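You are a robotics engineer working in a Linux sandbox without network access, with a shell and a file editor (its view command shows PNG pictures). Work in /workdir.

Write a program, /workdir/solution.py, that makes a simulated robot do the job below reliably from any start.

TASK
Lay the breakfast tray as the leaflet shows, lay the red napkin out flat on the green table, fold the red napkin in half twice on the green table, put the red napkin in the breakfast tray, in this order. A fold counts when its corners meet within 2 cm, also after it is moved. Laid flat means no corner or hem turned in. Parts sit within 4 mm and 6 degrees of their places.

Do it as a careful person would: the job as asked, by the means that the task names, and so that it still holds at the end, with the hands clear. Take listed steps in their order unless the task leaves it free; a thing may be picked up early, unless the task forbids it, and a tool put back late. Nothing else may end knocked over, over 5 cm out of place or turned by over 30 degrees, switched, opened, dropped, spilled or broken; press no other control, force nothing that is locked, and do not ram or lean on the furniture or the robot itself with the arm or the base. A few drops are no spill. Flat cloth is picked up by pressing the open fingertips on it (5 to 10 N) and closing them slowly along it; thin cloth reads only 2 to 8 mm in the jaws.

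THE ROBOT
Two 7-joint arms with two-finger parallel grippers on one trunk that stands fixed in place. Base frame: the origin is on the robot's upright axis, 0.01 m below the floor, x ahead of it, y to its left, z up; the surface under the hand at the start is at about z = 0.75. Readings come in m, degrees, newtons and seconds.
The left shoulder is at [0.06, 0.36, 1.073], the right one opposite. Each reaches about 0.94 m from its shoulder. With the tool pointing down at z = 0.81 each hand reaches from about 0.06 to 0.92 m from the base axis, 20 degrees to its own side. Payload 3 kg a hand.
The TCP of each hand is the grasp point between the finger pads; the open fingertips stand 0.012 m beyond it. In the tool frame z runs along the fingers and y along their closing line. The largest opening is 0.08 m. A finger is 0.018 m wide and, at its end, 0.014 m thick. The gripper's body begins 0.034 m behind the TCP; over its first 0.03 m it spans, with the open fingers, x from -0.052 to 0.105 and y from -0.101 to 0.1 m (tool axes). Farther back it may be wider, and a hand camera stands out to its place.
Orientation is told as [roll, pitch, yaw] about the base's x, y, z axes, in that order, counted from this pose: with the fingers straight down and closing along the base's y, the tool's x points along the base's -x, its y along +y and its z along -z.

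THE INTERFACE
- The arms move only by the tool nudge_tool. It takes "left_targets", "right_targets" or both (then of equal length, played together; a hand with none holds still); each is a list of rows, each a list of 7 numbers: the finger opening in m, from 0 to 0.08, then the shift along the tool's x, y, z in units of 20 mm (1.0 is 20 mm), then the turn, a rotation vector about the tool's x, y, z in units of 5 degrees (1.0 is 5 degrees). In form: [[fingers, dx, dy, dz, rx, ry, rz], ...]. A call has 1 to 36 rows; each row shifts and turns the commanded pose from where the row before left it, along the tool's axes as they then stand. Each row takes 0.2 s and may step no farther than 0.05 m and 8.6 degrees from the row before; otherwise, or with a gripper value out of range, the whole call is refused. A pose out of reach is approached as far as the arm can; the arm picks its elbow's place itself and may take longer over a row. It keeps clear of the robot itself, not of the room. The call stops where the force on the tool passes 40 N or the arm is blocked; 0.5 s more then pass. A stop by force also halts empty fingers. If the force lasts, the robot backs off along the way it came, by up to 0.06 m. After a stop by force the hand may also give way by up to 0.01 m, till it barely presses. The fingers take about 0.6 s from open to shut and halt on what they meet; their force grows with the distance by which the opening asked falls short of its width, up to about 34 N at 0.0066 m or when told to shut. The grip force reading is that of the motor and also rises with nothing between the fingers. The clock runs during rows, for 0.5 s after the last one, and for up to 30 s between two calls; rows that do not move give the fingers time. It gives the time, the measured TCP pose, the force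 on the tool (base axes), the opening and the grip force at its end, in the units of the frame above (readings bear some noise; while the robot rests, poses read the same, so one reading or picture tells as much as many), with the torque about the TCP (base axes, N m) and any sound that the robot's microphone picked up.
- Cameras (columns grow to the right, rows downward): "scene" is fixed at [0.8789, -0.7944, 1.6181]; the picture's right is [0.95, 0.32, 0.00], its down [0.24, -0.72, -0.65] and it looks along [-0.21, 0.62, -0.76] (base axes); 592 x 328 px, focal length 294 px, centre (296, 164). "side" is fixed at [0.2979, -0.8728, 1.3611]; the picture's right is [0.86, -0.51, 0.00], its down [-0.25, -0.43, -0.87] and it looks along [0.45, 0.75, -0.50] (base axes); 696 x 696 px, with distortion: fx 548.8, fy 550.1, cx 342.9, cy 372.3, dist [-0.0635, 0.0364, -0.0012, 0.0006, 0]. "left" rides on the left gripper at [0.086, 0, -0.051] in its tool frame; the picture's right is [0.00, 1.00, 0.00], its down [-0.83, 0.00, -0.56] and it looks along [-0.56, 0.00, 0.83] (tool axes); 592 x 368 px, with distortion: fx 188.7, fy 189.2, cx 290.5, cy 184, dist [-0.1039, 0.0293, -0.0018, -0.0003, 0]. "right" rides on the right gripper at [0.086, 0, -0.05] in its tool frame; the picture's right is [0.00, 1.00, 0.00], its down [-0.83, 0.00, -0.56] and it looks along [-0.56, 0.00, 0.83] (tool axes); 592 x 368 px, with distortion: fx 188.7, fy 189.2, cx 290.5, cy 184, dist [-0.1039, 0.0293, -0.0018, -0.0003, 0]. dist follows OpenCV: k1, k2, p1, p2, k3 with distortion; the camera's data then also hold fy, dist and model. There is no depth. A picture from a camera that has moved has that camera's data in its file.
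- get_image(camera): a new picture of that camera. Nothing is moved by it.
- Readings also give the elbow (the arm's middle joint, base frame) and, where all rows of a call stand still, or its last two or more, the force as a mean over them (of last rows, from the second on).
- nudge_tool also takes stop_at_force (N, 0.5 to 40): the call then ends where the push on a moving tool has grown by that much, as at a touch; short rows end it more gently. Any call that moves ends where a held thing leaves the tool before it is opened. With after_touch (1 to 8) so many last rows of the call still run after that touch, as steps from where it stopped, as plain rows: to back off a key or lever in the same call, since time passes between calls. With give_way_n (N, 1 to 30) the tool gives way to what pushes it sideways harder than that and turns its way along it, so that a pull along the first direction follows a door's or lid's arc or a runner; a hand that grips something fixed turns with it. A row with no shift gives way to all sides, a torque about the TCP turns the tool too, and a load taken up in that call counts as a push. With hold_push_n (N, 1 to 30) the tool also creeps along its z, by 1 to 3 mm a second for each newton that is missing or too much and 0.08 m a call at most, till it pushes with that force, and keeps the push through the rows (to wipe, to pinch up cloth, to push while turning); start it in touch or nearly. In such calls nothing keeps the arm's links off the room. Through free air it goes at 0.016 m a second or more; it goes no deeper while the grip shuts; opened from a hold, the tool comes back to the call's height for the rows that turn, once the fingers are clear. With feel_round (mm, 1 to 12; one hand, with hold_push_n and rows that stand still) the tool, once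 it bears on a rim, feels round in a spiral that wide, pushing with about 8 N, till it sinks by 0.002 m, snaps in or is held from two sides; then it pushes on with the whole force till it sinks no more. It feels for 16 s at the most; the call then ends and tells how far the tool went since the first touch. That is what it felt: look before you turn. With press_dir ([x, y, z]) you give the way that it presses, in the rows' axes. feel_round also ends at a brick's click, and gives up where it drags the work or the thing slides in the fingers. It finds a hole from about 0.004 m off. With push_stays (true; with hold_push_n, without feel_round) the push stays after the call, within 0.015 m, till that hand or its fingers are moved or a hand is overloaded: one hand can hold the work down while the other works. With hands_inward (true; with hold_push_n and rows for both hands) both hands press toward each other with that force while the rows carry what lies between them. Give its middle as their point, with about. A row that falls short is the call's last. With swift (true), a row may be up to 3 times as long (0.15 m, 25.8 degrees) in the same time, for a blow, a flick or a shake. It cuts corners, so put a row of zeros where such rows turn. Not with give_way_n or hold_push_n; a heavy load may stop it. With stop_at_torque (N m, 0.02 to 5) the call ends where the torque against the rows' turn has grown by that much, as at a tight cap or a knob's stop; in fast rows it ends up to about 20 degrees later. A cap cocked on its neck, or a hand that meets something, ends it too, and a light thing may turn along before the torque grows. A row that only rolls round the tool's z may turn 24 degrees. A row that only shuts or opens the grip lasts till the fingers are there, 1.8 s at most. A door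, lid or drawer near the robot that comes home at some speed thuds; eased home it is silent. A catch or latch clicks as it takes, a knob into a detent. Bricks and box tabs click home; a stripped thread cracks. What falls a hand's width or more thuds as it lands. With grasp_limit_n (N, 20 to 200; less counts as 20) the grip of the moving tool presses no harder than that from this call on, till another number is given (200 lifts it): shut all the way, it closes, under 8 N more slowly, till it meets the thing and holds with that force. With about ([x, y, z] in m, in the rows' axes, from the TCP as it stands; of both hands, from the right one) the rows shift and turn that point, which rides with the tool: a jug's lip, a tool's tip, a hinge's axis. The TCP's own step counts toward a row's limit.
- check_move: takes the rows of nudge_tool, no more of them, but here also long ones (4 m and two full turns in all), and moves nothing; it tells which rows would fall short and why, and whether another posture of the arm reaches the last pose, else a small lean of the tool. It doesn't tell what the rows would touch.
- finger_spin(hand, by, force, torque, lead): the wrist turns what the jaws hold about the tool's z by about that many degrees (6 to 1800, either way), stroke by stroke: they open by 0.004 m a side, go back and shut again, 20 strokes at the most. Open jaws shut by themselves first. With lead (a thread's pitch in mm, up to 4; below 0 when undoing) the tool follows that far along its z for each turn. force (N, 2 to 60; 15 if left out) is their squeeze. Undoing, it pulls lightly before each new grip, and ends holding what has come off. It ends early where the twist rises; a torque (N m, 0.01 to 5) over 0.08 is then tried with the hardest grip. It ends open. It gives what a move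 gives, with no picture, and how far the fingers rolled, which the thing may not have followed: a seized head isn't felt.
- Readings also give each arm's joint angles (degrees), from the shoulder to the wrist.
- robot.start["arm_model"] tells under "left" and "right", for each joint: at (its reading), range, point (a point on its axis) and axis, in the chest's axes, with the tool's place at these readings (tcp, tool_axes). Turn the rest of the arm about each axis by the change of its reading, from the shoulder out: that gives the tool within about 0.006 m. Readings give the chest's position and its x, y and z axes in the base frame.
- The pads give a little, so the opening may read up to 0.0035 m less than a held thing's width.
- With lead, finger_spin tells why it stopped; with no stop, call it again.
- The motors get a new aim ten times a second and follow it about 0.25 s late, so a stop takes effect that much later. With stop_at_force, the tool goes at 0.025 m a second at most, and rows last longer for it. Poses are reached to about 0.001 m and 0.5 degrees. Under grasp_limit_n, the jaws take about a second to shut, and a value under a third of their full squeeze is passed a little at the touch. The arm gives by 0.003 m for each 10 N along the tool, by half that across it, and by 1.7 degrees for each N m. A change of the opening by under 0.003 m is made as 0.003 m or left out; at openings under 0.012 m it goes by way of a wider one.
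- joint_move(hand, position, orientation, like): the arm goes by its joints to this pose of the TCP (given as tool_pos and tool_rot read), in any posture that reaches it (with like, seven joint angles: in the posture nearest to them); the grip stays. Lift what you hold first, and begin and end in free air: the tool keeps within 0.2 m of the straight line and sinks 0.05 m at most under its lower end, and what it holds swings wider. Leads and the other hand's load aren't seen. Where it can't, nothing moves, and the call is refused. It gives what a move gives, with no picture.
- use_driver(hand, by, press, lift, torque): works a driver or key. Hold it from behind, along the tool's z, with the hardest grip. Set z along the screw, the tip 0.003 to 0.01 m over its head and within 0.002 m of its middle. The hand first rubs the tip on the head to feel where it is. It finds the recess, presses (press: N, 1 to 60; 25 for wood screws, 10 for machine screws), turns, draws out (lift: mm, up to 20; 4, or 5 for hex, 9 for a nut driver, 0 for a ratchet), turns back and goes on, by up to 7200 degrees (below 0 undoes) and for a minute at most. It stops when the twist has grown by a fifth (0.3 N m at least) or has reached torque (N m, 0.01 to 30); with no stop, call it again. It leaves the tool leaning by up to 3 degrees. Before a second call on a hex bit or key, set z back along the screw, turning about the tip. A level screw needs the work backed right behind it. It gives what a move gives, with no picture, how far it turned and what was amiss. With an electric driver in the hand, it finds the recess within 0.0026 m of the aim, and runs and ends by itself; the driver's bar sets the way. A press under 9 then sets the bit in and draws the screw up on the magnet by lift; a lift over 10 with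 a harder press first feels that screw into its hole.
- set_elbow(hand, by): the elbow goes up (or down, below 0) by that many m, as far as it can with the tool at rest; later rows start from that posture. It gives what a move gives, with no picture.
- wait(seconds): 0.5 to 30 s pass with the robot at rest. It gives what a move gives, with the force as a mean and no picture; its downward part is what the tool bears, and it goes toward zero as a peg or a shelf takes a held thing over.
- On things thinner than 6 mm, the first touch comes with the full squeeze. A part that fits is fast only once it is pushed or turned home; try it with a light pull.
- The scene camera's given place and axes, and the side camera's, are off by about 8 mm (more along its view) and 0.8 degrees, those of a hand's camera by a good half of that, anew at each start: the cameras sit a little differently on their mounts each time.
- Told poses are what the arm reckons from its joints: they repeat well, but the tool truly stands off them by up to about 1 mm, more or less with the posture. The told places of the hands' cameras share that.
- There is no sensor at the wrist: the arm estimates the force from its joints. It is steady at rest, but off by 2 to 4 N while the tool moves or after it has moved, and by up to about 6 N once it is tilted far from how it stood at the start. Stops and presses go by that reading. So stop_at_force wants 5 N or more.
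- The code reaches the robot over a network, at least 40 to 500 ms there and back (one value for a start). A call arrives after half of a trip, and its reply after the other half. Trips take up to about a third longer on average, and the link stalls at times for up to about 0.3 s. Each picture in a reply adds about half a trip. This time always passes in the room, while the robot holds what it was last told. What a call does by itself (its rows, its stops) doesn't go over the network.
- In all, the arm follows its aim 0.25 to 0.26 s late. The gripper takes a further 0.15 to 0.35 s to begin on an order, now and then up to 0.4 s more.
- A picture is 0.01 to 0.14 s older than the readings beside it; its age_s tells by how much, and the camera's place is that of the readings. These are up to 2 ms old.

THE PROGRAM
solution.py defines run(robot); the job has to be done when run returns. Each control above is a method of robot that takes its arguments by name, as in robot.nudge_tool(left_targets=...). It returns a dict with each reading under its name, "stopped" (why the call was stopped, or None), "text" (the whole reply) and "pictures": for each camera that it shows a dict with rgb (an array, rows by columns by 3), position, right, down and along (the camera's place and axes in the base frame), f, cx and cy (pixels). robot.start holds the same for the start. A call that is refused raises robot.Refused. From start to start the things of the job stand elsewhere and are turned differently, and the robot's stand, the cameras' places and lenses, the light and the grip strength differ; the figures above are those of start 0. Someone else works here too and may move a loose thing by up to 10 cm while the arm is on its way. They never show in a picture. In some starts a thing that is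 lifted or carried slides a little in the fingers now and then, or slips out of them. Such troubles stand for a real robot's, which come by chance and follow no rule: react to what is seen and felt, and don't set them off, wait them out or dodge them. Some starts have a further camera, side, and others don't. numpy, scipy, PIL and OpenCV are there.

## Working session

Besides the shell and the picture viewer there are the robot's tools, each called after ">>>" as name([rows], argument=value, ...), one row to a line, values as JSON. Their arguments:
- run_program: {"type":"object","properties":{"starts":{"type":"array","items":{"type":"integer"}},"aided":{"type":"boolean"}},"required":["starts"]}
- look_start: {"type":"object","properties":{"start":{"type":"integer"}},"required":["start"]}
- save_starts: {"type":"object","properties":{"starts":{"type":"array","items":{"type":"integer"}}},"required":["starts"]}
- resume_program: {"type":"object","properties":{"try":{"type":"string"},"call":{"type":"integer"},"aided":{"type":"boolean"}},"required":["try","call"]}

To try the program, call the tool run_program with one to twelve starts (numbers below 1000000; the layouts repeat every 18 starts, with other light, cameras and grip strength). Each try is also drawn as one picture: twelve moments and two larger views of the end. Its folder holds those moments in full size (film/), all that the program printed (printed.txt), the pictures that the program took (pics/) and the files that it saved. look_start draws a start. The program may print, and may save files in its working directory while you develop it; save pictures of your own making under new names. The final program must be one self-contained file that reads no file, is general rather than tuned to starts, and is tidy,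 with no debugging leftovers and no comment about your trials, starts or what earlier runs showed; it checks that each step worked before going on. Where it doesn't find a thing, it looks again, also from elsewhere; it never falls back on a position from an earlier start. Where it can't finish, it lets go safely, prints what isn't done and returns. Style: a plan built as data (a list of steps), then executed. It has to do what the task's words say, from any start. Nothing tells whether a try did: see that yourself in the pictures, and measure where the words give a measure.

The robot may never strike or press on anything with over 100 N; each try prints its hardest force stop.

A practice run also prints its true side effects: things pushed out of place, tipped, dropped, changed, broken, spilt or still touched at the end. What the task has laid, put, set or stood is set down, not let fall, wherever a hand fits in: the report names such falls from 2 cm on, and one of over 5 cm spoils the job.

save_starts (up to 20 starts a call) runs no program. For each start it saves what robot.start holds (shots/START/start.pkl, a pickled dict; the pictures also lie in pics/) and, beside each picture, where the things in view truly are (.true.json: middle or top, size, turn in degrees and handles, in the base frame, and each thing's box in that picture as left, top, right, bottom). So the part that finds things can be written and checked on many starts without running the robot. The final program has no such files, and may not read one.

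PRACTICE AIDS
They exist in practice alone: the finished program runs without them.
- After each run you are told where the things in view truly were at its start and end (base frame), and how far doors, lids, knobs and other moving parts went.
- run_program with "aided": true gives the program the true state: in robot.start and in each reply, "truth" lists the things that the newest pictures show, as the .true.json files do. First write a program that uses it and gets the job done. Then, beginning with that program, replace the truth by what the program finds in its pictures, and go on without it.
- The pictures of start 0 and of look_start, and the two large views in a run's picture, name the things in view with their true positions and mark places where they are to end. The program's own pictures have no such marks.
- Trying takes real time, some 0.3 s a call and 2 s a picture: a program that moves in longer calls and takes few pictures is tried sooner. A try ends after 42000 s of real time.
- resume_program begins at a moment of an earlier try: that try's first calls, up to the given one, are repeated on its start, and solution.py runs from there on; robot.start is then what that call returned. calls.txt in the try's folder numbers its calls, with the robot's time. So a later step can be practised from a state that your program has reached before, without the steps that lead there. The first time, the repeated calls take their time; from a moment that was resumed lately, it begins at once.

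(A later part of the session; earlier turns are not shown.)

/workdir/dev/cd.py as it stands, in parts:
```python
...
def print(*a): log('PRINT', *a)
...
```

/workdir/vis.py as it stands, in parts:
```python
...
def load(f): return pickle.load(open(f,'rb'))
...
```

```bash
cd /workdir && cat src/85_lift.py src/95_plan.py
```

```text
# ---------------------------------------------------------------- holding the napkin

# How far from its shoulder a hand works: high over the table, down on it, and there with room to spare.
HIGH_RANGE, LOW_RANGE, EASY_RANGE = (0.27, 0.88), (0.34, 0.83), (0.37, 0.78)
ARMS_APART = 0.018
CLOTH_READS = 0.001
SPLAY = 0.02
PINCH_PUSH, RESTING_PUSH = 9, 5

# A pinch's pose is that of the open fingers on the cloth. As they shut, the one on the tool's
# +y or -y side may keep its place: then still is 1 or -1, else 0.
Pinch = namedtuple("Pinch", "pose gap still")
# How cloth is laid down: how long and wide it lies, how far the hands go while it sinks, how high they end,
# and how they are to stand about its middle when they take it next.
Drape = namedtuple("Drape", "length width run height next_stance")


def face_to_face(distance, yaw):
    """The stance of two hands that face each other, the left one with this yaw."""
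    return {hand: pose(-side * distance / 2 * heading(yaw), yaw + 90 - 90 * side) for hand, side in SIDE.items()}


def find_lanes(bench, stance, drape, facings):
    """Places to end a lay in, each after how tight it is there for the cloth and for hands that stand like this.

    The roomiest come first; above a tightness of 1, something hardly fits.
    """
    chart = bench.chart
    bench.note_heights()
    things, tall_things = (-chart.depth_in(bench.heights[0] > height) for height in (0.003, 0.03))
    loose_things = -chart.depth_in((bench.fixed > 0) & (chart.distance_to(bench.on_tray | bench.tall) > 0.03))
    ends = chart.points[::3, ::3].reshape(-1, 1, 3)
    lanes = []
    for facing in facings:
        lane, forward = level_frame([0, 0, 0], facing), level_frame([0, 0, 0], wrapped(facing, 0, 180))
        across = (-drape.width / 2, drape.width / 2)
        lying, swept = (ends + placed(lane, box((0.015 - length, 0.015), across, (0, 0), 0.03)[::2])
                        for length in (drape.length, drape.run + 0.03))
        margins = [1.5 * (bench.table_half - 0.025 - abs(placed(inverse(bench.table), lying)[..., :2])).min(axis=1),
                   chart.read(things, lying, 1) - 0.01, chart.read(loose_things, swept, 1) - 0.025,
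                   chart.read(tall_things, swept, 1) + 0.02]
        stations = [(stance, 0, LOW_RANGE, 0.02), (stance, drape.run, HIGH_RANGE, 0.08),
                    (drape.next_stance, drape.length / 2 - 0.015, EASY_RANGE, 0.01)]
        for (poses, back, (near, far), leeway), hand in product(stations, HANDS):
            if hand in poses:
                tool, moved = forward @ tool_frame(poses[hand]), ends - back * heading(facing)
                stretch = norm((moved + tool[:3, 3] - bench.arms.shoulder[hand])[..., :2])
                margins += [stretch - near, 1.5 * (far - stretch),
                            chart.read(tall_things, moved + placed(tool, HAND_BODY[::7]), 1) + leeway]
        tightness = sum(np.exp(-margin.min(axis=1) / 0.015) for margin in margins)
        tightness += 6 * (ends[:, 0, 1] - drape.length / 2 * lane[1, 0]) ** 2
        for _ in range(3):
            end = ends[tightness.argmin(), 0]
            lanes.append((tightness.min(), np.r_[end[:2], drape.height, facing]))
            tightness[norm(ends[:, 0] - end) < 0.025] = np.inf
    return sorted(lanes, key=lambda option: option[0])


def behind(place, back, height):
    return np.r_[place[:2] - back * heading(place[3])[:2], height, place[3]]


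def descent(lane, drape):
    """The places that the hands pass as they lay cloth down in this lane."""
    return [behind(lane, drape.run, drape.length + 0.025), behind(lane, drape.length + 0.02, drape.length - 0.01),
            behind(lane, 0.02, drape.height + 0.005), lane]


class Lift:
    """Pinches that are led as one. A place tells where their middle is: [x, y, height, heading]."""

    def __init__(self, bench, pinches, facing):
        self.bench, self.arms, self.pinches = bench, bench.arms, pinches
        poses = {hand: p + np.r_[still * gap / 2 * heading(p[5] + 90), 0, 0, 0]
                 for hand, (p, gap, still) in pinches.items()}
        middle = np.mean([p[:3] for p in poses.values()], axis=0)
        self.place = np.r_[middle - UP * bench.top, facing]
        self.offsets = {hand: carried(p, inverse(level_frame(middle, facing))) for hand, p in poses.items()}
        self.way_in = {hand: [raised(pinch.pose, 0.1), pinch.pose] for hand, pinch in pinches.items()}

    def stance(self):
        """The hands' poses about their middle when they stand side by side."""
        about_turn = level_frame([0, 0, 0], self.place[3] - wrapped(self.place[3], 0, 180))
        return {hand: carried(p, about_turn) for hand, p in self.offsets.items()}

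    def poses(self, place):
        motion = level_frame(place[:3] + UP * self.bench.top, place[3])
        poses = {hand: carried(p, motion) for hand, p in self.offsets.items()}
        return {hand: self.bench.reaching(hand, p[:3], p[5]) for hand, p in poses.items()}

    def paths(self, *places):
        stops = [self.place, *places]
        passed = [self.poses(place) for a, b in zip(stops, stops[1:])
                  for place in np.linspace(a, b, int(max(norm((b - a)[:3]) / 0.1, abs(b - a)[3] / 12)) + 2)[1:]]
        return {hand: [poses[hand] for poses in passed] for hand in self.offsets}

    def lead(self, *places, speed=0.12, **options):
        self.arms.move(self.paths(*places), speed, **options)
        self.place = places[-1]

    def fits(self, *places):
        """Whether the hands stay within reach and the arms clear of each other on the way through these places."""
        paths = self.paths(*places)
        passed = [dict(zip(paths, poses)) for poses in zip(*paths.values())]
        return (all(self.arms.ease(hand, p) > -0.008 for poses in passed for hand, p in poses.items())
                and all(len(poses) == 1 or self.arms.gap_between(poses) > ARMS_APART for poses in passed))

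    def can_pass(self, *places):
        """Whether the robot, too, finds that way possible from the posture that it has now."""
        return self.fits(*places) and self.arms.can_follow({hand: self.way_in[hand] + path
                                                            for hand, path in self.paths(*places).items()})

    def look_closely(self, sheet):
        """The napkin's outline, measured better from not far above the pinches."""
        self.bench.travel({hand: raised(pinch.pose, 0.15) for hand, pinch in self.pinches.items()})
        return Sheet(self.bench, sheet.views + [self.arms.look(hand) for hand in self.pinches])

    def touch_down(self):
        self.arms.follow({hand: [at_height(self.arms.aim[hand], self.bench.top + FINGERTIP + 0.005)]
                          for hand in self.pinches}, 0.025, stop_at_force=7)

    def get_ready(self, posture):
        """High above the table, turn the hands as the pinches need them and park an idle one."""
        bench, arms = self.bench, self.arms
        arms.move({hand: [bench.reaching(hand, arms.aim[hand][:3], self.pinches[hand].pose[5])
                          if hand in self.pinches else bench.parked(hand)] for hand in HANDS})
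        arms.set_elbows(posture)

    def approach(self):
        """Set the open fingertips on the cloth."""
        self.arms.gap.update({hand: pinch.gap for hand, pinch in self.pinches.items()})
        self.bench.travel({hand: raised(pinch.pose, 0.04) for hand, pinch in self.pinches.items()})
        self.touch_down()

    def take(self, push=PINCH_PUSH):
        """Press the open fingertips on the cloth, close them slowly along it and make sure that they hold it."""
        bench, arms = self.bench, self.arms
        earlier, bench.tried = bench.tried, bench.tried + [pinch.pose for pinch in self.pinches.values()]
        self.approach()
        arms.jaws(dict.fromkeys(self.pinches, 0.0), 12, 7,
                  {hand: still * gap / 2 for hand, (_, gap, still) in self.pinches.items()},
                  hold_push_n=push, grasp_limit_n=SQUEEZE)
        arms.follow({hand: [raised(arms.aim[hand], 0.008)] for hand in self.pinches}, 0.02)
        missed = [pinch.pose for hand, pinch in self.pinches.items()
                  if not CLOTH_READS < arms.opening(hand) < pinch.gap / 2]
        bench.tried, self.way_in = earlier + missed, {hand: [] for hand in self.pinches}
        if missed:
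            self.unpinch()
            self.withdraw()
            raise Setback("the fingers did not catch the napkin")

    def check(self):
        if min(self.arms.opening(hand) for hand in self.pinches) < CLOTH_READS:
            raise Setback("the napkin slipped from the fingers")

    def shake(self, stroke):
        arms = self.arms
        arms.move({hand: [arms.aim[hand] + np.r_[stroke, 0, 0, 0], arms.aim[hand]] * 2 for hand in self.pinches},
                  0.74, swift=True)
        arms.rest(0.7)
        arms.aim.update({hand: arms.measured(hand) for hand in self.pinches})

    def span(self):
        return norm((self.offsets["left"] - self.offsets["right"])[:2])

    def set_apart(self, span):
        for p in self.offsets.values():
            p[:2] = 0, np.sign(p[1]) * span / 2

    def stretch(self):
        """Move the hands apart till the cloth between them is taut, then ease it a little."""
        least = self.span()
        self.set_apart(max(least, 0.4))
        self.arms.follow(self.paths(self.place), 0.008, stop_at_force=5)
        self.set_apart(max(least, norm((self.arms.measured("left") - self.arms.measured("right"))[:3]) - 0.012))
        self.lead(self.place)

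    def lay(self, lane, drape, speed):
        """Let the hanging hem graze the table, then sink while going ahead, so that the cloth trails out flat."""
        start, *onward = descent(lane, drape)
        self.bench.napkin = at_height(behind(lane, drape.length / 2, 0)[:3], self.bench.top)
        self.lead(start, speed=0.2)
        self.arms.rest(1.5)
        self.lead(*onward, speed=speed)

    def unpinch(self):
        """Open the fingers while they press, which smooths their pleat out."""
        self.touch_down()
        self.arms.jaws({hand: pinch.gap for hand, pinch in self.pinches.items()}, 10, 5,
                       {hand: -still * gap / 2 for hand, (_, gap, still) in self.pinches.items()},
                       hold_push_n=RESTING_PUSH)

    def let_go_of_hem(self):
        """Land moving back and inward, which splays the drooping corners; then open, and draw the slack out."""
        spare = self.arms.gap_between(self.poses(self.place)) - 0.015
        self.set_apart(self.span() - np.clip(spare, 0, 2 * SPLAY))
        self.lead(behind(self.place, SPLAY, FINGERTIP + 0.01), speed=0.05)
        self.unpinch()
        lane = level_frame([0, 0, 0], self.place[3])
        pulls = {hand: placed(lane, [2 * SPLAY, np.sign(p[1]) * SPLAY, 0]) for hand, p in self.offsets.items()}
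        self.arms.follow({hand: [self.arms.aim[hand] + np.r_[pull, 0, 0, 0]] for hand, pull in pulls.items()}, 0.03,
                         hold_push_n=RESTING_PUSH)

    def push_over(self):
        """Open the fingers and lay the ridge that stood between them over to the front."""
        self.arms.jaws(dict.fromkeys(self.pinches, 0.03), 3)
        self.lead(behind(self.place, -0.04, 0.03), speed=0.06)
        self.withdraw()

    def withdraw(self):
        self.arms.move({hand: [raised(self.arms.aim[hand], 0.06)] for hand in self.pinches}, 0.08)


# ---------------------------------------------------------------- the plan

Step = namedtuple("Step", "name action arguments attempts")

PLAN = [
    Step("find the table and the tray", Bench.get_bearings, (), 3),
    Step("stand the juice glass in the tray", lay_part, (GLASS, 0), 10),
    Step("stand the egg cup in the tray", lay_part, (CUP, 1), 10),
    Step("stand the honey jar in the tray", lay_part, (JAR, 2), 10),
    Step("stand the salt shaker in the tray", lay_part, (SHAKER, 3), 10),
    Step("set the egg in its cup", lay_part, (EGG, CUP), 10),
    Step("chart the cleared table", Bench.survey, (STANDPOINTS[0],), 3),
    Step("lay the napkin out flat", spread_napkin, (), 60),
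    Step("fold the napkin in half", fold_napkin, (FIRST_FOLD,), 20),
    Step("fold the napkin in half again", fold_napkin, (SECOND_FOLD,), 16),
    Step("put the napkin in the tray", put_napkin_in_tray, (), 12),
]


def free_hands(bench):
    """Set down whatever the hands still hold, open them and raise them clear."""
    arms = bench.arms
    if bench.table is None:
        return
    arms.rest(1.0)
    holding = [hand for hand in HANDS if arms.gap[hand] == 0 and arms.opening(hand) > 0.001]
    if holding and bench.napkin is not None:
        middle = np.mean([arms.aim[hand][:3] for hand in holding], axis=0)
        if middle[2] > bench.top + OVER_THINGS:
            arms.follow({hand: [arms.aim[hand] + np.r_[(bench.napkin - middle)[:2], 0, 0, 0, 0]] for hand in holding}, 0.1)
    if holding:
        arms.follow({hand: [at_height(arms.aim[hand], min(arms.aim[hand][2], bench.top + 0.04))] for hand in holding},
                    0.025, stop_at_force=8)
    shut = [hand for hand in HANDS if arms.gap[hand] == 0]
    if shut:
        arms.jaws({hand: min(arms.opening(hand) + 0.025, OPEN) for hand in shut}, 3)
    arms.follow({hand: [bench.aloft(hand, arms.aim[hand], OVER_THINGS)] for hand in HANDS}, 0.1)


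def run(robot):
    bench = Bench(robot)
    attempts, current = [0] * len(PLAN), 0
    while current < len(PLAN) and attempts[current] < PLAN[current].attempts:
        step = PLAN[current]
        attempts[current] += 1
        try:
            step.action(bench, *step.arguments)
            current += 1
        except (Setback, robot.Refused) as trouble:
            print(f"{step.name}: {trouble}")
            free_hands(bench)
            if isinstance(trouble, Undone):
                current = [step.action for step in PLAN].index(spread_napkin)
    if bench.table is not None:
        bench.arms.follow({hand: bench.route(hand, bench.parked(hand), OVER_THINGS) for hand in HANDS}, 0.24)
    for step in PLAN[current:]:
        print("not done:", step.name)
```

```bash
cd /workdir && cat src/90_napkin.py
```

```text
# ---------------------------------------------------------------- spreading the napkin

# A grip is a way to take a corner: how wide the fingers open, and what it costs to close them
# at this or that angle to the corner's side.
Grip = namedtuple("Grip", "gap costs")
NEAT_GRIP = Grip(0.048, {0: 0.0, 90: 0.08, 180: 0.0, 270: 0.08})
ROUGH_GRIP = Grip(0.06, {askew: 0.05 + abs(wrapped(askew, 0, 180)) / 2000 for askew in range(0, 360, 15)})
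BY_A_HEM = Drape(0.36, 0.37, 0.39, 0.05, face_to_face(0.33, -90))
BY_A_DIAGONAL = Drape(0.29, 0.48, 0.32, 0.05, {})
BY_A_CORNER = Drape(0.46, 0.2, 0.47, 0.03, {})
SHAKING_HEIGHT = 0.42


def is_flat(bench, sheet):
    return is_rectangle(sheet.quadrangle(bearing(bench.table[:, 0])), NAPKIN, NAPKIN, 0.011)


def hem_likeness(first, second):
    """How much two corners of the outline look like the ends of one hem, from 0 to 1."""
    ends = [a.squareness * (1 + 2 * np.exp(-(angle_between(a.sides, b.point - a.point).min() / 18) ** 2))
            for a, b in ((first, second), (second, first))]
    return (sum(ends) + 4 * np.exp(-((norm(first.point - second.point) - NAPKIN) / 0.13) ** 2)) / 10


def has_room(bench, hand, pinch):
    """Whether the hand gets to this pinch on the table or in the tray's bed, clear of other things."""
    tips = placed(tool_frame(pinch.pose), finger_points(pinch.gap))
    over_table = abs(placed(inverse(bench.table), tips)[:, :2]) < bench.table_half - 0.002
    return (bench.room(hand, pinch.pose) > 0 and over_table.all() and bench.clearance(tips) > -TRAY_FLOOR - 0.004
            and norm(bench.arms.outward(hand, pinch.pose)) > LOW_RANGE[0] - 0.02)


def corner_pinches(bench, sheet, hand, corner, toward, turn):
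    """The pinches of a corner after which the hand can turn that much, each with its cost, the best first."""
    side = min(corner.sides, key=lambda direction: angle_between(direction, toward))
    options = []
    for grip in (NEAT_GRIP, ROUGH_GRIP) if corner.squareness > SQUARE_ENOUGH / 2 else (ROUGH_GRIP,):
        for askew, cost in grip.costs.items():
            yaw = wrapped(bearing(side) + 90 + askew, MIDDLE_YAW[hand])
            site = sheet.pinch_site(corner.point, yaw, grip.gap)
            if site is None or abs(yaw + turn - MIDDLE_YAW[hand]) > 115:
                continue
            still = np.sign((site - corner.point) @ heading(yaw + 90))
            pinch = Pinch(bench.reaching(hand, at_height(site, bench.top + FINGERTIP), yaw), grip.gap, still)
            cost += (norm(site - corner.point) + max(EASY_RANGE[0] - norm(bench.arms.outward(hand, site)), 0)
                     + abs(yaw + turn) / 20000 + abs(pinch.pose[4]) / 600 + 0.025 * bench.times_tried(pinch.pose))
            if has_room(bench, hand, pinch):
                options.append((cost, pinch))
    return sorted(options, key=lambda option: option[0])


def lifts_by_two_corners(bench, sheet):
    """Lifts by two corners of the outline that lie about side by side, the most promising first.

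    With each come its lane and whether the corners lie a whole hem apart.
    """
    def promise(pair):
        repeats = sum(norm(p[:2] - corner.point[:2]) < 0.08 for p, corner in product(bench.tried, pair))
        return hem_likeness(*pair) - 0.06 * repeats

    yaw = bearing(bench.table[:, 0])
    pairs = [(a, b) for a, b in product(sheet.corners, repeat=2)
             if norm(a.point - b.point) > 0.2 and abs(bearing(a.point - b.point) - 90) < 60]
    stance = {hand: pose([0, 0.12 * SIDE[hand], 0]) for hand in HANDS}
    lanes = {way: find_lanes(bench, stance, BY_A_HEM, [yaw + way])[0][1] for way in (0, 180)}
    for left, right in sorted(pairs, key=promise, reverse=True)[:8]:
        ahead = bearing(left.point - right.point) - 90
        lane = lanes[180 if (sheet.middle - left.point) @ heading(ahead) > -0.02 else 0]
        options = product(corner_pinches(bench, sheet, "left", left, right.point - left.point, yaw - ahead)[:12],
                          corner_pinches(bench, sheet, "right", right, left.point - right.point, yaw - ahead)[:12])
        lifts = (Lift(bench, {"left": a, "right": b}, lane[3] + ahead - yaw)
                 for (_, a), (_, b) in sorted(options, key=lambda pair: pair[0][0] + pair[1][0]))
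        for lift in islice((lift for lift in lifts if lift.fits(lift.place)), 2):
            if lift.fits(*way_up(lift, lane), *descent(lane, BY_A_HEM)):
                yield lift, lane, hem_likeness(left, right) > 0.6 and norm(left.point - right.point) > NAPKIN - 0.015


def way_up(lift, lane):
    return behind(lift.place, 0, 0.3), behind(lane, 0.17, SHAKING_HEIGHT)


def hang_by_two_corners(bench, lift, lane, taut):
    """Lift the napkin, shake it out and lay it down again."""
    lift.take()
    lift.lead(*way_up(lift, lane), speed=0.2)
    lift.shake(-0.08 * UP)
    lift.check()
    if not taut:
        lift.stretch()
    lift.shake(-0.09 * bench.table[:3, 0])
    drape = BY_A_HEM if lift.span() < NAPKIN - 0.03 else BY_A_DIAGONAL
    lanes = (option for _, option in find_lanes(bench, lift.stance(), drape, [lane[3]]))
    lane = next((option for option in lanes if lift.can_pass(*descent(option, drape))), lane)
    lift.lay(behind(lane, SPLAY, drape.height), drape._replace(run=drape.run - SPLAY), 0.15)
    lift.let_go_of_hem()
    lift.withdraw()
    bench.tried = list(bench.arms.aim.values())


def hang_by_one_corner(bench, sheet):
    """Lift the napkin by one point and lay it across the table at full length: its far tip is then a corner."""
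    options = []
    for hand in HANDS:
        stance = {hand: pose([0, 0, 0], MIDDLE_YAW[hand])}
        tightness, lane = find_lanes(bench, stance, BY_A_CORNER, (-125, -105, -85, -60, 60, 85, 105, 125))[0]
        options += [(cost - 0.02 * corner.squareness + 0.05 * tightness, hand, pinch, lane) for corner in sheet.corners
                    for cost, pinch in corner_pinches(bench, sheet, hand, corner, sheet.middle - corner.point, 0)]
    if not options:
        raise Setback("no hand can take the napkin where it lies")
    _, hand, pinch, lane = min(options, key=lambda option: option[0])
    lift = Lift(bench, {hand: pinch}, lane[3] + pinch.pose[5] - MIDDLE_YAW[hand])
    lift.get_ready(ELBOW_UP)
    lift.take()
    lift.lead(behind(lift.place, 0, 0.3), behind(lane, 0.25, 0.53), speed=0.2)
    lift.shake(-0.1 * UP)
    lift.check()
    lift.lay(lane, BY_A_CORNER, 0.17)
    lift.unpinch()
    lift.withdraw()
    bench.tried = []


def uncover(bench, part):
    """Lift the napkin off the part and lay it back toward its own middle."""
    sheet, hidden = Sheet(bench, bench.views), at_height(bench.parts[part][:3, 3], bench.top)
    away = unit(sheet.middle - hidden)
    beside = [Corner(hidden + distance * away, [away], 0) for distance in (0.08, 0.1, 0.12)]
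    bench.note_heights()
    options = [(cost + norm(spot.point - hidden), hand, pinch) for spot, hand in product(beside, HANDS)
               for cost, pinch in corner_pinches(bench, sheet, hand, spot, away, 0)]
    if options:
        _, hand, pinch = min(options, key=lambda option: option[0])
        lift = Lift(bench, {hand: pinch._replace(still=0)}, bearing(away))
        lift.get_ready(ELBOW_UP)
        lift.take()
        lift.lead(behind(lift.place, 0, 0.12), behind(lift.place, -0.08, 0.12), behind(lift.place, -0.12, 0.05),
                  speed=0.06)
        lift.push_over()


def shake_out(bench, sheet):
    for lift, lane, taut in islice(lifts_by_two_corners(bench, sheet), 5):
        lift.get_ready(ELBOW_UP)
        if lift.can_pass(*way_up(lift, lane), *descent(lane, BY_A_HEM)):
            return hang_by_two_corners(bench, lift, lane, taut)
    hang_by_one_corner(bench, sheet)


def spread_napkin(bench):
    """Hang the napkin from its corners and lay it down again till it lies flat where it can be folded."""
    for _ in range(8):
        sheet = look_at_napkin(bench)
        if is_flat(bench, sheet) and any(lifts_to_fold(bench, sheet, FIRST_FOLD)):
            return
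        shake_out(bench, sheet)
    raise Setback("the napkin does not lie flat")


# ---------------------------------------------------------------- folding the napkin

# A fold halves the napkin's length. The first one is laid askew, so that the hands can stand
# one behind the other for the second without the arms meeting.
# The half that comes to lie below needs a little more cloth: that is the fold's allowance.
Fold = namedtuple("Fold", "width gap push allowance drape facings")
FIRST_FOLD = Fold(NAPKIN, 0.055, PINCH_PUSH, 0.006, Drape(0.185, 0.37, 0.25, 0.028, face_to_face(0.15, 0)), (-45, 135))
SECOND_FOLD = Fold(NAPKIN / 2, OPEN, RESTING_PUSH, 0.012, Drape(0.185, 0.26, 0.31, 0.028, {"right": pose([0, 0, 0], 60)}),
                   (0, 180))
HEM_INSET, CREASE_INSET = 0.018, 0.011
FOLDING_HEIGHT = 0.21


def lifts_to_fold(bench, sheet, fold):
    """Lifts by both ends of the line that the fold is to lie on, with their lanes; the roomiest first."""
    yaw, doubled = bearing(bench.table[:, 0]), fold.width < NAPKIN
    quadrangle = sheet.quadrangle(wrapped(bench.creases[0] + 90, yaw, 180) if doubled else yaw)
    if not is_rectangle(quadrangle, NAPKIN, fold.width, 0.02):
        return
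    ends = dict(zip(HANDS, quadrangle.corners.reshape(2, 2, 3).mean(axis=1)))
    ahead = bearing(ends["left"] - ends["right"]) - 90
    poses = {}
    for hand in HANDS:
        inward = unit(ends[other(hand)] - ends[hand])
        inset = CREASE_INSET if doubled and inward @ heading(bench.creases[0]) < 0 else HEM_INSET
        inset += np.median((sheet.edge[norm(sheet.edge - ends[hand]) < 0.05] - ends[hand]) @ inward)
        poses[hand] = pose(at_height(ends[hand] + inset * inward, bench.top + FINGERTIP), bearing(inward))

    def lift_toward(facing):
        back = level_frame(-fold.allowance / 2 * heading(facing))
        return Lift(bench, {hand: Pinch(carried(p, back), fold.gap, 0) for hand, p in poses.items()}, facing)

    for _, lane in find_lanes(bench, lift_toward(ahead).stance(), fold.drape, yaw + np.array(fold.facings)):
        lift = lift_toward(ahead + lane[3] - wrapped(lane[3], yaw, 180))
        if (all(has_room(bench, hand, pinch) for hand, pinch in lift.pinches.items())
                and lift.fits(behind(lift.place, 0, FOLDING_HEIGHT), *descent(lane, fold.drape))):
            yield lift, lane


def check_halves(bench, lift):
    pass


def fold_napkin(bench, fold):
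    """Raise the napkin by its middle line, so that the halves come together, and lay it down doubled."""
    sheet = look_at_napkin(bench)
    for lift, _ in islice(lifts_to_fold(bench, sheet, fold), 1):
        lift.get_ready(ELBOW_OUT)
        sheet = lift.look_closely(sheet)
    for lift, lane in lifts_to_fold(bench, sheet, fold):
        if lift.can_pass(behind(lift.place, 0, FOLDING_HEIGHT), *descent(lane, fold.drape)):
            break
    else:
        shake_out(bench, look_at_napkin(bench))
        raise Undone("the napkin does not lie ready for this fold")
    lift.take(fold.push)
    check_halves(bench, lift)
    bench.creases = lane[3] + np.r_[0, bench.creases[0] - lift.place[3]]
    lift.lead(behind(lift.place, 0, FOLDING_HEIGHT))
    lift.lay(lane, fold.drape, 0.08)
    lift.check()
    lift.push_over()
    bench.tried = list(bench.arms.aim.values())
    if not is_rectangle(look_at_napkin(bench).quadrangle(lane[3]), NAPKIN / 2, fold.width, 0.02):
        raise Undone("the fold is askew")


# ---------------------------------------------------------------- putting the napkin in the tray

PACKET_REACH = 0.13
TIP_GAP = 0.055


def packet_frame(bench, sheet):
    """The twice folded napkin's frame: under its middle, x toward the tip in which the creases meet."""
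    quadrangle = sheet.quadrangle(bench.creases[0])
    if not is_rectangle(quadrangle, NAPKIN / 2, NAPKIN / 2, 0.03):
        raise Undone("the napkin is no longer neatly folded")
    middle = at_height(quadrangle.corners.mean(axis=0), bench.top)
    tip = max(quadrangle.corners, key=lambda corner: corner @ sum(map(heading, bench.creases)))
    return level_frame(middle, bearing(tip - middle))


def look_at_packet(bench, expected):
    """Look straight down on the folded napkin with the right hand's camera."""
    middle, yaw = expected[:3, 3], bearing(bench.tray[:, 0]) + 45
    bench.arms.gap["right"], bench.napkin = OPEN, middle
    bench.travel({"right": pose(at_height(middle, bench.top + 0.2) + 0.02 * heading(yaw), yaw)})
    return Sheet(bench, [bench.arms.look("right")])


def slide_packet(bench, packet, goal):
    """Press on the middle of the folded napkin, which holds its layers together, and slide it to the goal."""
    arms, turn = bench.arms, bearing((goal @ inverse(packet))[:, 0])
    slide = Lift(bench, {"right": Pinch(pose(packet[:3, 3] + UP * FINGERTIP, 60 - turn / 2), OPEN, 0)}, 0)
    bench.travel({"left": bench.parked("left")})
    slide.approach()
    arms.jaws({"right": OPEN}, 6, slides={"right": 0}, hold_push_n=RESTING_PUSH)
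    bench.creases += turn
    arms.move({"right": [carried(arms.aim["right"], goal @ inverse(packet))]}, 0.04, hold_push_n=RESTING_PUSH)
    slide.withdraw()


def draw_over_rim(bench, sheet, entered):
    """Pinch the folded napkin's tip, where all layers hang together, and draw it low into the tray."""
    way = bearing(entered[:, 0])
    tip = sheet.edge[(sheet.edge @ heading(way)).argmax()]
    site = at_height(tip - (TIP_GAP / 2 - 0.002) * heading(way), bench.top + FINGERTIP)
    lift = Lift(bench, {"right": Pinch(pose(site, way + 90), TIP_GAP, 1)}, way)
    lift.take(RESTING_PUSH)
    end = np.r_[placed(entered, [PACKET_REACH - TIP_GAP, 0, 0])[:2], TRAY_FLOOR + 0.03, way]
    left = norm((end - lift.place)[:2])
    lift.lead(behind(lift.place, 0, 0.04), behind(end, 0.8 * left, 0.065), behind(end, 0.45 * left, 0.065),
              behind(end, 0.15 * left, 0.045), end, speed=0.05)
    lift.check()
    lift.push_over()


def by_the_bed(bench, inward=0.0, aside=0.0, turn=0.0):
    """A frame near the middle of the tray's bed; its x points the way that the napkin comes in."""
    return bench.tray @ level_frame([TRAY_BED[0], 0, 0], -90) @ level_frame([inward, aside, 0], turn)


def put_napkin_in_tray(bench):
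    """Slide the folded napkin up to the tray, draw it in tip first and turn it square, so that no layer hangs free."""
    packet = packet_frame(bench, look_at_napkin(bench))
    progress = (inverse(by_the_bed(bench)) @ packet)[0, 3]
    if progress < -TRAY_HALF[1] - NAPKIN / 4:
        waiting = by_the_bed(bench, -TRAY_HALF[1] - 0.04 - PACKET_REACH, -0.01)
        slide_packet(bench, packet, waiting)
        packet = waiting
    if progress < -0.04:
        draw_over_rim(bench, look_at_packet(bench, packet), by_the_bed(bench, -0.01, -0.01))
    bench.survey(STANDPOINTS[0][:1])
    bed = by_the_bed(bench)
    packet = packet_frame(bench, look_at_packet(bench, bed))
    slide_packet(bench, packet, by_the_bed(bench, turn=45))
    if abs(placed(inverse(bed), look_at_packet(bench, bed).edge)[:, :2]).max() > TRAY_BED_HALF + 0.005:
        raise Undone("the napkin does not lie within the tray")
```

```bash
cd /workdir && cat dev/debug.py dev/cd.py dev/r3.py; cat ex.sh sv.py; cat ed.py
```

```text
# ======== development only ========
import pickle, time, traceback
np.set_printoptions(precision=4, suppress=True, linewidth=200)
TRUE = dict(zip(PARTS, ['blue juice glass', 'white egg cup', 'small honey jar', 'salt shaker', 'white egg']))
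JOINTS = []
class Spy:
    me = None
    def __init__(s, robot):
        s.r = robot; s.start = robot.start; s.Refused = robot.Refused; s.n = 0; s.t = 0; s.truth = {}; Spy.me = s; s.last = None; s.pics = {}; s.f = open('log.txt', 'w'); s.t0 = time.time()
    def __getattr__(s, name):
        def call(**kw):
            r = getattr(s.r, name)(**kw); s.n += 1
            if 'time_s' in r: s.t = r['time_s']; s.last = r; JOINTS.append((s.n, {k: r[k] for k in r if k.endswith(('angles', 'elbow', 'tool_pos', 'tool_rot', '_force', 'gap'))}))
            for t in r.get('truth') or []: s.truth[t['name'] + ('_top' if 'top' in t else '')] = t
            ex = [l for l in r['text'].split('\n') if not l.startswith(('left_', 'right_', 'chest', 'time_s', 'left joints', 'right joints', 'taken', 'stops so far', 'hardest press')) and 'as much as was asked' not in l]
            if ex and name != 'check_move': log('  !', name, str(ex)[:260])
            if name == 'check_move': s.checked = r['text']
            if name == 'get_image':
                c = kw['camera']; s.pics[s.n] = dict({k: v for k, v in r['pictures'][c].items() if k != 'rgb'}, cam=c, truth=dict(s.truth), read={k: v for k, v in (s.last or {}).items() if k not in ('text', 'truth', 'pictures')})
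            return r
        return call
def log(*a):
    __import__('builtins').print(f'[{Spy.me.n} {Spy.me.t:.0f}s]', *a, file=Spy.me.f, flush=True)
def true_frame(part):
    t = Spy.me.truth.get(TRUE[part])
    return None if t is None else level_frame(t['centre'], t['yaw'] - 90, t['tilt'])
def fr(f): return None if f is None else f'{(f[:3, 3] * 1e3).round(1)} tilt {angle_between(f[:3, 2], UP):.1f}@{bearing(f[:, 2]):.0f}'
def trace(name, after=None, before=None, owner=None):
    fn = getattr(owner, name) if owner else globals()[name]
    def w(*a, **k):
        if before: log(name, '>', before(*a, **k))
        try: r = fn(*a, **k)
        except Setback as e:
            if not getattr(e, 'seen', 0): log('SETBACK in', name, e); e.seen = 1
            raise
        if after: log(name, after(r, *a, **k))
        return r
    setattr(owner, name, w) if owner else globals().__setitem__(name, w)
def true_held(b, hand, part):
    t = true_frame(part)
    return None if t is None else inverse(tool_frame(b.arms.measured(hand))) @ t
trace('locate', lambda r, b, p: (p.name, [q.name[:5] for q in b.parts], fr(b.parts[p]), fr(true_frame(p))))
trace('uncover', lambda r, b, p: p.name)
trace('make_room', lambda r, b, p: p.name)
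trace('plan_transfer', lambda r, b, p, g: r and (r.hand, round(float(r.cost), 1), r.take.round(3).tolist(), r.give.round(3).tolist(), 'direct' if r.goal is g else 'relay'))
trace('pick_up', lambda r, b, h, p, t: (fr(r), fr(true_held(b, h, p)), b.arms.opening(h)))
trace('check_hold', lambda r, b, h, p, held, v: ('same' if r is held else 'SLID ' + fr(r), fr(true_held(b, h, p)), b.arms.opening(h)))
trace('touch', lambda r, a, h, g, *x: (r, ((a.measured(h) - g)[:3] * 1e3).round(1).tolist(), a.force(h).tolist()), owner=Arms)
trace('seen_in_seat', lambda r, b, p, pl, h: ('goal', fr(seat(b, p, pl)), 'seen', fr(r), 'true', fr(true_frame(p))))
trace('lay_part')
BENCH = []
_init = Bench.__init__
def _keep(self, robot): _init(self, robot); BENCH.append(self)
Bench.__init__ = _keep
def spied(fn):
    def run(robot):
        spy = Spy(robot)
        try: fn(spy)
        except Exception as e: type(e).__name__ == 'TimeUp' or log(traceback.format_exc()) or __import__('builtins').print(traceback.format_exc()[-200:])
        finally:
            b = BENCH[-1]
            log('END real', round(time.time() - spy.t0))
            pickle.dump(dict(joints=JOINTS, pics=spy.pics, mount={h: (m.told, m.error) for h, m in b.arms.mount.items()}, table=b.table, half=b.table_half, tray=b.tray), open('data.pkl', 'wb'))
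    return run
import os
def tp(b, x, y, z=0.0): return placed(b.table, [x, y, z])
def intab(b, p): return (placed(inverse(b.table), p) * 1e3).round().astype(int).tolist()
def own(): return np.array(Spy.me.truth['red napkin']['own_corners'])
def face(): o = own(); return '+' if np.cross(o[1] - o[0], o[2] - o[1])[2] > 0 else '-'
def nap(b):
    t = Spy.me.truth.get('red napkin')
    return t and (intab(b, t['own_corners']), t['lies_open'], round((t['top_z'] - b.top) * 1e3))
def gaps(b): return [round(b.arms.opening(h) * 1e3, 1) for h in HANDS]
def hands(b): return [(h[0], intab(b, b.arms.measured(h)[:3]), round(b.arms.opening(h) * 1e3, 1), b.arms.force(h).round().tolist()) for h in HANDS]
def snap(b, cam='scene'):
    b.robot.get_image(camera=cam); log('snap', nap(b), hands(b))
_sheet = Sheet.__init__
def _sheet2(self, b, views, *a):
    _sheet(self, b, views, *a)
    c = self.chart; im = c.rgb.astype(np.uint8).copy()
    def cell(p): return tuple(int(q) for q in np.round(c.cells(p))[::-1])
    for p in self.edge[::3]: cv2.circle(im, cell(p), 0, (255, 255, 0), -1)
    for q in self.corners: cv2.circle(im, cell(q.point), 5 + int(6 * q.squareness), (0, 255, 255), 1)
    if 'red napkin' in Spy.me.truth:
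        for p, col in zip(own(), [(255, 255, 255), (0, 0, 255), (0, 0, 0), (255, 0, 255)]): cv2.circle(im, cell(p), 3, col, -1)
    b.pic = (im, cell, Spy.me.n); save_top(b)
    q = self.quadrangle(0); log('sheet', (q.sides * 1e3).round().astype(int), round(q.stray * 1e3), nap(b))
def save_top(b):
    im = b.pic[0][:310, 30:][::-1, ::-1].copy()
    cv2.putText(im, f'{b.pic[2]}', (44, 34), 0, 0.6, (255, 255, 255), 1)
    cv2.imwrite(f'top_{b.pic[2]:04d}.png', im[..., ::-1])
Sheet.__init__ = _sheet2
def restored(robot, src):
    b = Bench(robot); D = pickle.load(open(f'/workdir/runs/{src}/data.pkl', 'rb'))
    for h in HANDS: b.arms.mount[h].error = D['mount'][h][1]
    b.table, b.table_half, b.tray = D['table'], D['half'], D['tray']
    return b
def rel():
    if 'red napkin' not in Spy.me.truth: return None
    o = own(); return (norm(o[:, None] - o) * 1e3).round().astype(int)[np.triu_indices(4, 1)].tolist()
def inlift(l):
    if 'red napkin' not in Spy.me.truth: return None
    return (placed(inverse(level_frame([*l.place[:2], l.bench.top], l.place[3])), own()) * 1e3).round().astype(int).tolist()
def shot(b, cam):
    im = np.array(b.robot.get_image(camera=cam)['pictures'][cam]['rgb'], np.uint8)
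    im = cv2.resize(im, (500, 500))[120:420, 100:460] if cam == 'side' else im[20:320, 110:470] if cam == 'scene' else cv2.resize(im[:340, 86:494], (360, 300))
    cv2.imwrite(f'shot_{Spy.me.n:04d}.png', im[..., ::-1])
def swivel(b):
    out = []
    for h in HANDS:
        s = b.arms.shoulder[h]; d = b.arms.measured(h)[:3] - s
        out.append(int(SIDE[h] * (np.array(b.arms.state[h + '_elbow']) - s) @ heading(bearing(d) + 90) * 100))
    return out
_take = Lift.take
def _take2(l, *a):
    b = l.bench; n0 = len(b.tried)
    try: _take(l, *a)
    finally:
        for h, p in l.pinches.items():
            miss = any(q is p.pose for q in b.tried[n0:])
            log('PINCH', h[0], 'gap', p.gap, 'MISS' if miss else round(b.arms.opening(h) * 1e3, 1), intab(b, p.pose[:3])[:2], 'yaw', round(p.pose[5]), 'lean', round(p.pose[4]), 'sw', swivel(b)[h == 'right'])
            if hasattr(b, 'pic'): cv2.line(b.pic[0], *[b.pic[1](p.pose[:3] + k * p.gap / 2 * heading(p.pose[5] + 90)) for k in (1, -1)], (0, 0, 0) if miss else (255, 255, 255), 2)
        if hasattr(b, 'pic'): save_top(b)
Lift.take = _take2
trace('stretch', lambda r, l: round(l.span(), 3), owner=Lift)
trace('lay', lambda r, l, lane, *a: (intab(l.bench, lane[:3])[:2], round(lane[3]), gaps(l.bench), inlift(l)), owner=Lift)
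trace('let_go_of_hem', lambda r, l, *a: inlift(l), owner=Lift)
trace('push_over', lambda r, l: inlift(l), owner=Lift)
_cf = Arms.can_follow
def _cf2(a, paths):
    r = _cf(a, paths)
    if not r: log('CANNOT', getattr(Spy.me, 'checked', '')[:330].replace('\n', ' '))
    return r
Arms.can_follow = _cf2
trace('packet_frame', lambda r, b, s: ('PACKET', rel()))
trace('free_hands')
def print(*a): log('PRINT', *a)
def retrace():
    PLAN[:] = [s._replace(action=globals().get(s.action.__name__, s.action)) for s in PLAN]
def closeup(b, h, pt, yaw, z=.05):
    b.arms.gap[h] = OPEN
    b.travel({h: pose(at_height(pt, b.top + z) + .02 * heading(yaw), yaw)}, .08); shot(b, h)
class TimeUp(Exception): pass
def time_limit(seconds):
    look = globals()['look_at_napkin']
    def limited(b):
        s = look(b)
        if Spy.me.t > seconds: raise TimeUp
        return s
    globals()['look_at_napkin'] = limited
import random
def inframe(f): return (placed(inverse(f), own()) * 1e3).round().astype(int).tolist()
def check_halves(b, l):
    log('F1', inlift(l), gaps(b))
    l.lead(behind(l.place, 0, .07), speed=.08); shot(b, 'left'); shot(b, 'right'); log('HALF', inlift(l), l.place.tolist())
    l.lead(behind(l.place, 0, .21)); log('HANG', inlift(l), gaps(b))
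trace('look_closely', lambda r, l, s: ('F0', inlift(l)), owner=Lift)
def kshot(b):
    k = own().mean(axis=0); c = np.array(Spy.me.truth['red napkin']['centre']); yaw = bearing(c - k)
    if abs(wrapped(yaw - 60)) > 100: yaw += 180
    b.arms.gap['right'] = OPEN; b.send('right', pose(at_height(k, b.top + .1) + .0 * heading(yaw), yaw)); shot(b, 'right'); log('KSHOT', rel())
_fold = fold_napkin
def fold_napkin(b, fold):
    if fold.width < NAPKIN:
        gap, push = random.SystemRandom().choice([(.08, 5), (.08, 9)]); fold = fold._replace(gap=gap, push=push)
    log('FOLD', 1 + (fold.width < NAPKIN), fold.gap, fold.push)
    try: _fold(b, fold)
    finally: log('FOLDED', rel())
    if fold.width < NAPKIN: kshot(b)
_put = put_napkin_in_tray
def put_napkin_in_tray(b):
    _put(b); kshot(b); log('CYCLE', rel()); raise Undone('again')
trace('slide_packet', lambda r, b, p, g: (inframe(g), rel()))
trace('draw_over_rim', lambda r, b, s, g: (inframe(g), rel()))
_hang = hang_by_two_corners
def hang_by_two_corners(b, l, lane, taut):
    calm = taut and random.SystemRandom().random() < .5
    if calm: l.shake = lambda s: None
    log('HANG2', 'calm' if calm else 'taut' if taut else 'slack', round(lane[3])); _hang(b, l, lane, taut)
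time_limit(1900); retrace()
run = spied(run)
#!/bin/sh
for r in "$@"; do grep -hE "VARIANT|\] [FT][0-9]|Error|Setback|passed its|leant" runs/${r}_*/log.txt | sed 's/^\[[0-9]* [0-9]*s\] //; s/,//g' | cut -c1-150; done
import sys,glob,re,numpy as np
from PIL import Image
from mont import mont
# sv.py cols scale RUN... : shots and tops in order, a new row after each top
cols=int(sys.argv[1]); ims=[]
for r in sys.argv[3:]:
    fs=sorted(glob.glob(f'runs/{r}*/shot_*.png')+glob.glob(f'runs/{r}*/top_*.png'),key=lambda f:f[-8:])
    while fs and 'top_' in fs[0]: fs.pop(0)
    for f,g in zip(fs,fs[1:]+['']):
        if 'top_' in f and 'top_' in g: continue
        a=np.array(Image.open(f))
        ims.append(a[10:310,40:400] if 'top_' in f else a)
        if 'top_' in f: ims+=[np.zeros((300,360,3),np.uint8)]*(-len(ims)%cols)
mont(ims,'pics/a.png',cols,float(sys.argv[2]))
def sub(f,a,b):
    s=open(f).read(); assert s.count(a)==1,(f,a,s.count(a)); open(f,'w').write(s.replace(a,b))
def fn(f,name,new):
    """replace the def/class `name` (top-level, or method if name starts with '.') with new text"""
    import ast
    s=open(f).read(); L=s.split('\n'); t=ast.parse(s)
    nodes=[n for n in (ast.walk(t) if name[0]=='.' else t.body) if getattr(n,'name',None)==name.lstrip('.') and isinstance(n,(ast.FunctionDef,ast.ClassDef)) and (n.col_offset>0)==(name[0]=='.')]
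    assert len(nodes)==1,(name,len(nodes)); n=nodes[0]
    if new.strip(): L[n.lineno-1:n.end_lineno]=new.strip('\n').split('\n')
    else:
        e=n.end_lineno
        while e<len(L) and not L[e].strip(): e+=1
        L[n.lineno-1:e]=[]
    open(f,'w').write('\n'.join(L))
```

```bash
cd /workdir && sed -n 1,50p dev/e7.py | cut -c1-220; tail -22 dev/e7.py | cut -c1-220; ls runs | tail -30 | tr '\n' ' '; python3 - <<'E'
import pickle
D=pickle.load(open('runs/051_start6/data.pkl','rb'))
ks=sorted(D['pics'])
k=[k for k in ks if k>=724][0]
print(D['pics'][k]['truth']['red napkin'])
E
nproc; free -m | head -2
```

```text
import json
def variant():
    q = json.load(open('/workdir/dev/queue.json')); json.dump(q[1:], open('/workdir/dev/queue.json', 'w')); log('VARIANT', q[0]); return q[0]
def inframe(f): return (placed(inverse(f), own()) * 1e3).round().astype(int).tolist()
def squeeze(b, pinches, push, rows=12, to=0.0):
    b.arms.jaws(dict.fromkeys(pinches, to), rows, 7, {h: p.still * p.gap / 2 for h, p in pinches.items()}, hold_push_n=push, grasp_limit_n=FIRM)
def transport(b, P):
    arms = b.arms
    bed = b.tray @ level_frame([TRAY_BED[0], 0, 0], -90)
    packet, length = packet_frame(b, look_at_napkin(b))
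    waiting = bed @ level_frame([-TRAY_HALF[1] - 0.04 - length / 2, 0, 0])
    slide = Lift(b, {"right": Pinch(pose(placed(packet, [0.03, 0, FINGERTIP]), b.crease + 180), OPEN, 0)}, b.crease)
    slide.approach()
    arms.jaws({"right": OPEN}, 6, slides={"right": 0}, hold_push_n=RESTING_PUSH)
    turned = frame(waiting[:3, :3], 0.7 * packet[:3, 3] + 0.3 * waiting[:3, 3])
    arms.move({"right": [carried(arms.aim["right"], f @ inverse(packet)) for f in (turned, waiting)]}, 0.04, hold_push_n=RESTING_PUSH)
    slide.withdraw()
    b.crease = bearing(bed[:, 0])
    packet, length = look_at_packet(b, waiting[:3, 3]); log('T0', inframe(packet))
    if 'ti' in P:
        nose = length / 2 - P['ti']
        lift = Lift(b, {"right": Pinch(pose(placed(packet, [nose, P.get('ty', 0), FINGERTIP]), b.crease + 180), P['tg'], 0)}, b.crease)
        lift.take(); shot(b, 'right'); log('T1', inframe(packet), gaps(b))
        end = np.r_[placed(bed, [nose + 0.005, P.get('ty', 0), 0])[:2], TRAY_FLOOR + 0.024, b.crease]
        lift.lead(behind(lift.place, 0, 0.05), behind(end, 0.15, 0.05), speed=.05); log('T1b', inframe(bed), gaps(b))
        lift.lead(behind(end, 0.09, 0.035), end, speed=0.05); log('T2', inframe(bed), rel(), gaps(b))
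        lift.unpinch(); lift.withdraw(); log('T3', inframe(bed), rel()); look_at_packet(b, bed[:3, 3]); shot(b, 'right')
        return
    g = P.get('tg', .07); nose = length / 2 + .004 - g / 2
    lift = Lift(b, {"right": Pinch(pose(placed(packet, [nose, P.get('ty', 0), FINGERTIP]), b.crease + 90), g, 1)}, b.crease)
    lift.approach(); squeeze(b, lift.pinches, P.get('tp', 8)); shot(b, 'right'); log('T1', inframe(packet), gaps(b))
    end = np.r_[placed(bed, [nose - g / 2 + P.get('te', 0), P.get('ty', 0), 0])[:2], TRAY_FLOOR + 0.024, b.crease]
    lift.lead(behind(lift.place, 0, 0.05), behind(end, 0.12, 0.05), speed=.05); shot(b, 'side')
    lift.lead(behind(end, 0.06, 0.04), end, speed=0.05); log('T2', inframe(bed), rel(), gaps(b))
    if P.get('rel', 'un') == 'un': lift.unpinch(); lift.withdraw()
    else: lift.push_over()
    shot(b, 'side'); log('T3', inframe(bed), rel())
    look_at_packet(b, bed[:3, 3]); shot(b, 'right')
def press_drag(b, packet, goals, yaw):
    arms = b.arms
    slide = Lift(b, {"right": Pinch(pose(placed(packet, [0.0, 0, FINGERTIP]), yaw), OPEN, 0)}, 0)
    slide.approach(); arms.jaws({"right": OPEN}, 6, slides={"right": 0}, hold_push_n=RESTING_PUSH)
    arms.move({"right": [carried(arms.aim["right"], f @ inverse(packet)) for f in goals]}, 0.04, hold_push_n=RESTING_PUSH)
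    slide.withdraw(); b.crease = bearing(goals[-1][:, 0])
def by_corner(b, P):
    arms = b.arms
    bed = b.tray @ level_frame([TRAY_BED[0], 0, 0], -90)
    packet, length = packet_frame(b, look_at_napkin(b))
    waiting = bed @ level_frame([-TRAY_HALF[1] - 0.045 - .13, -.01, 0], 45)
    press_drag(b, packet, [waiting], 90)
        b.travel({h: raised(p.pose, 0.04) for h, p in lift.pinches.items()})
        for h in ('right', 'left'):
            one = Lift(b, {h: lift.pinches[h]}, 0); one.touch_down(); squeeze(b, one.pinches, push)
            if h == 'right': arms.go(h, raised(arms.aim[h], P.get('up', .008)), speed=.03); shot(b, 'left'); log('F1a', inlift(lift))
    else:
        lift.approach(); squeeze(b, lift.pinches, push, P.get('rows', 12))
    log('F1', inlift(lift), gaps(b))
    lift.lead(behind(lift.place, 0, 0.21)); arms.rest(1); log('F2', inlift(lift), gaps(b))
    if 'tip' in P:
        face = lift.place[3]; lift.lead(behind(lift.place, 0, .33)); shot(b, 'side')
        if not P.get('solo'): arms.jaws({'left': .05}, 3); arms.go('left', raised(arms.aim['left'], .05), b.parked('left'))
        p0 = arms.aim['right']; out = heading(face - 90); ref = level_frame(at_height(p0[:3], b.top), face)
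        def at(fw, z, tip, yaw=0): return tipped(pose(placed(ref, [fw, .08, z]), p0[5] + yaw), out, tip)
        arms.go('right', at(-.08, .33, P['tip']), speed=.08); arms.rest(2); shot(b, 'side'); shot(b, 'right'); log('F2b', inframe(ref), rel(), gaps(b))
        arms.go('right', at(-.12, .26, P['tip']), at(-.09, .22, P['tip']), at(.08, .08, P['tip'] / 2), at(.2, .028, 0.1), speed=.08); shot(b, 'side'); log('F2c', inframe(ref), rel())
        arms.jaws({'right': .03}, 3); arms.go('right', at(.24, .03, .1), at(.24, .1, .1), speed=.06); log('F3', rel())
        arms.gap['right'] = OPEN; arms.go('right', at(.1, .2, .1)); shot(b, 'right')
        return
    lift.lay(lane, fold.drape, 0.08); log('F2c', inlift(lift), gaps(b)); lift.push_over(); b.crease = lane[3]; log('F3', rel())
    if 'tg' in P: transport(b, P)
    if 'cg' in P: by_corner(b, P)
run = spied(run)
042_start1 042_start10 042_start12 042_start13 042_start2 042_start3 042_start4 042_start5 042_start6 042_start9 043_start7 044_start7 045_start7 046_start7 047_start7 048_start7 049_start7 050_start7 051_start0 051_start1 051_start20 051_start27 051_start28 051_start3 051_start30 051_start31 051_start32 051_start34 051_start35 051_start6 {'name': 'red napkin', 'centre': [0.629, 0.005, 0.739], 'corners': [[0.428, -0.043, 0.737], [0.543, -0.179, 0.757], [0.831, 0.045, 0.756], [0.718, 0.192, 0.745]], 'top_z': 0.757, 'own_corners': [[0.437, -0.047, 0.738], [0.428, -0.043, 0.737], [0.718, 0.192, 0.745], [0.725, 0.183, 0.739]], 'lies_open': 0.5}
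2
               total        used        free      shared  buff/cache   available
Mem:            3984         353        3673          13         165        3631
```

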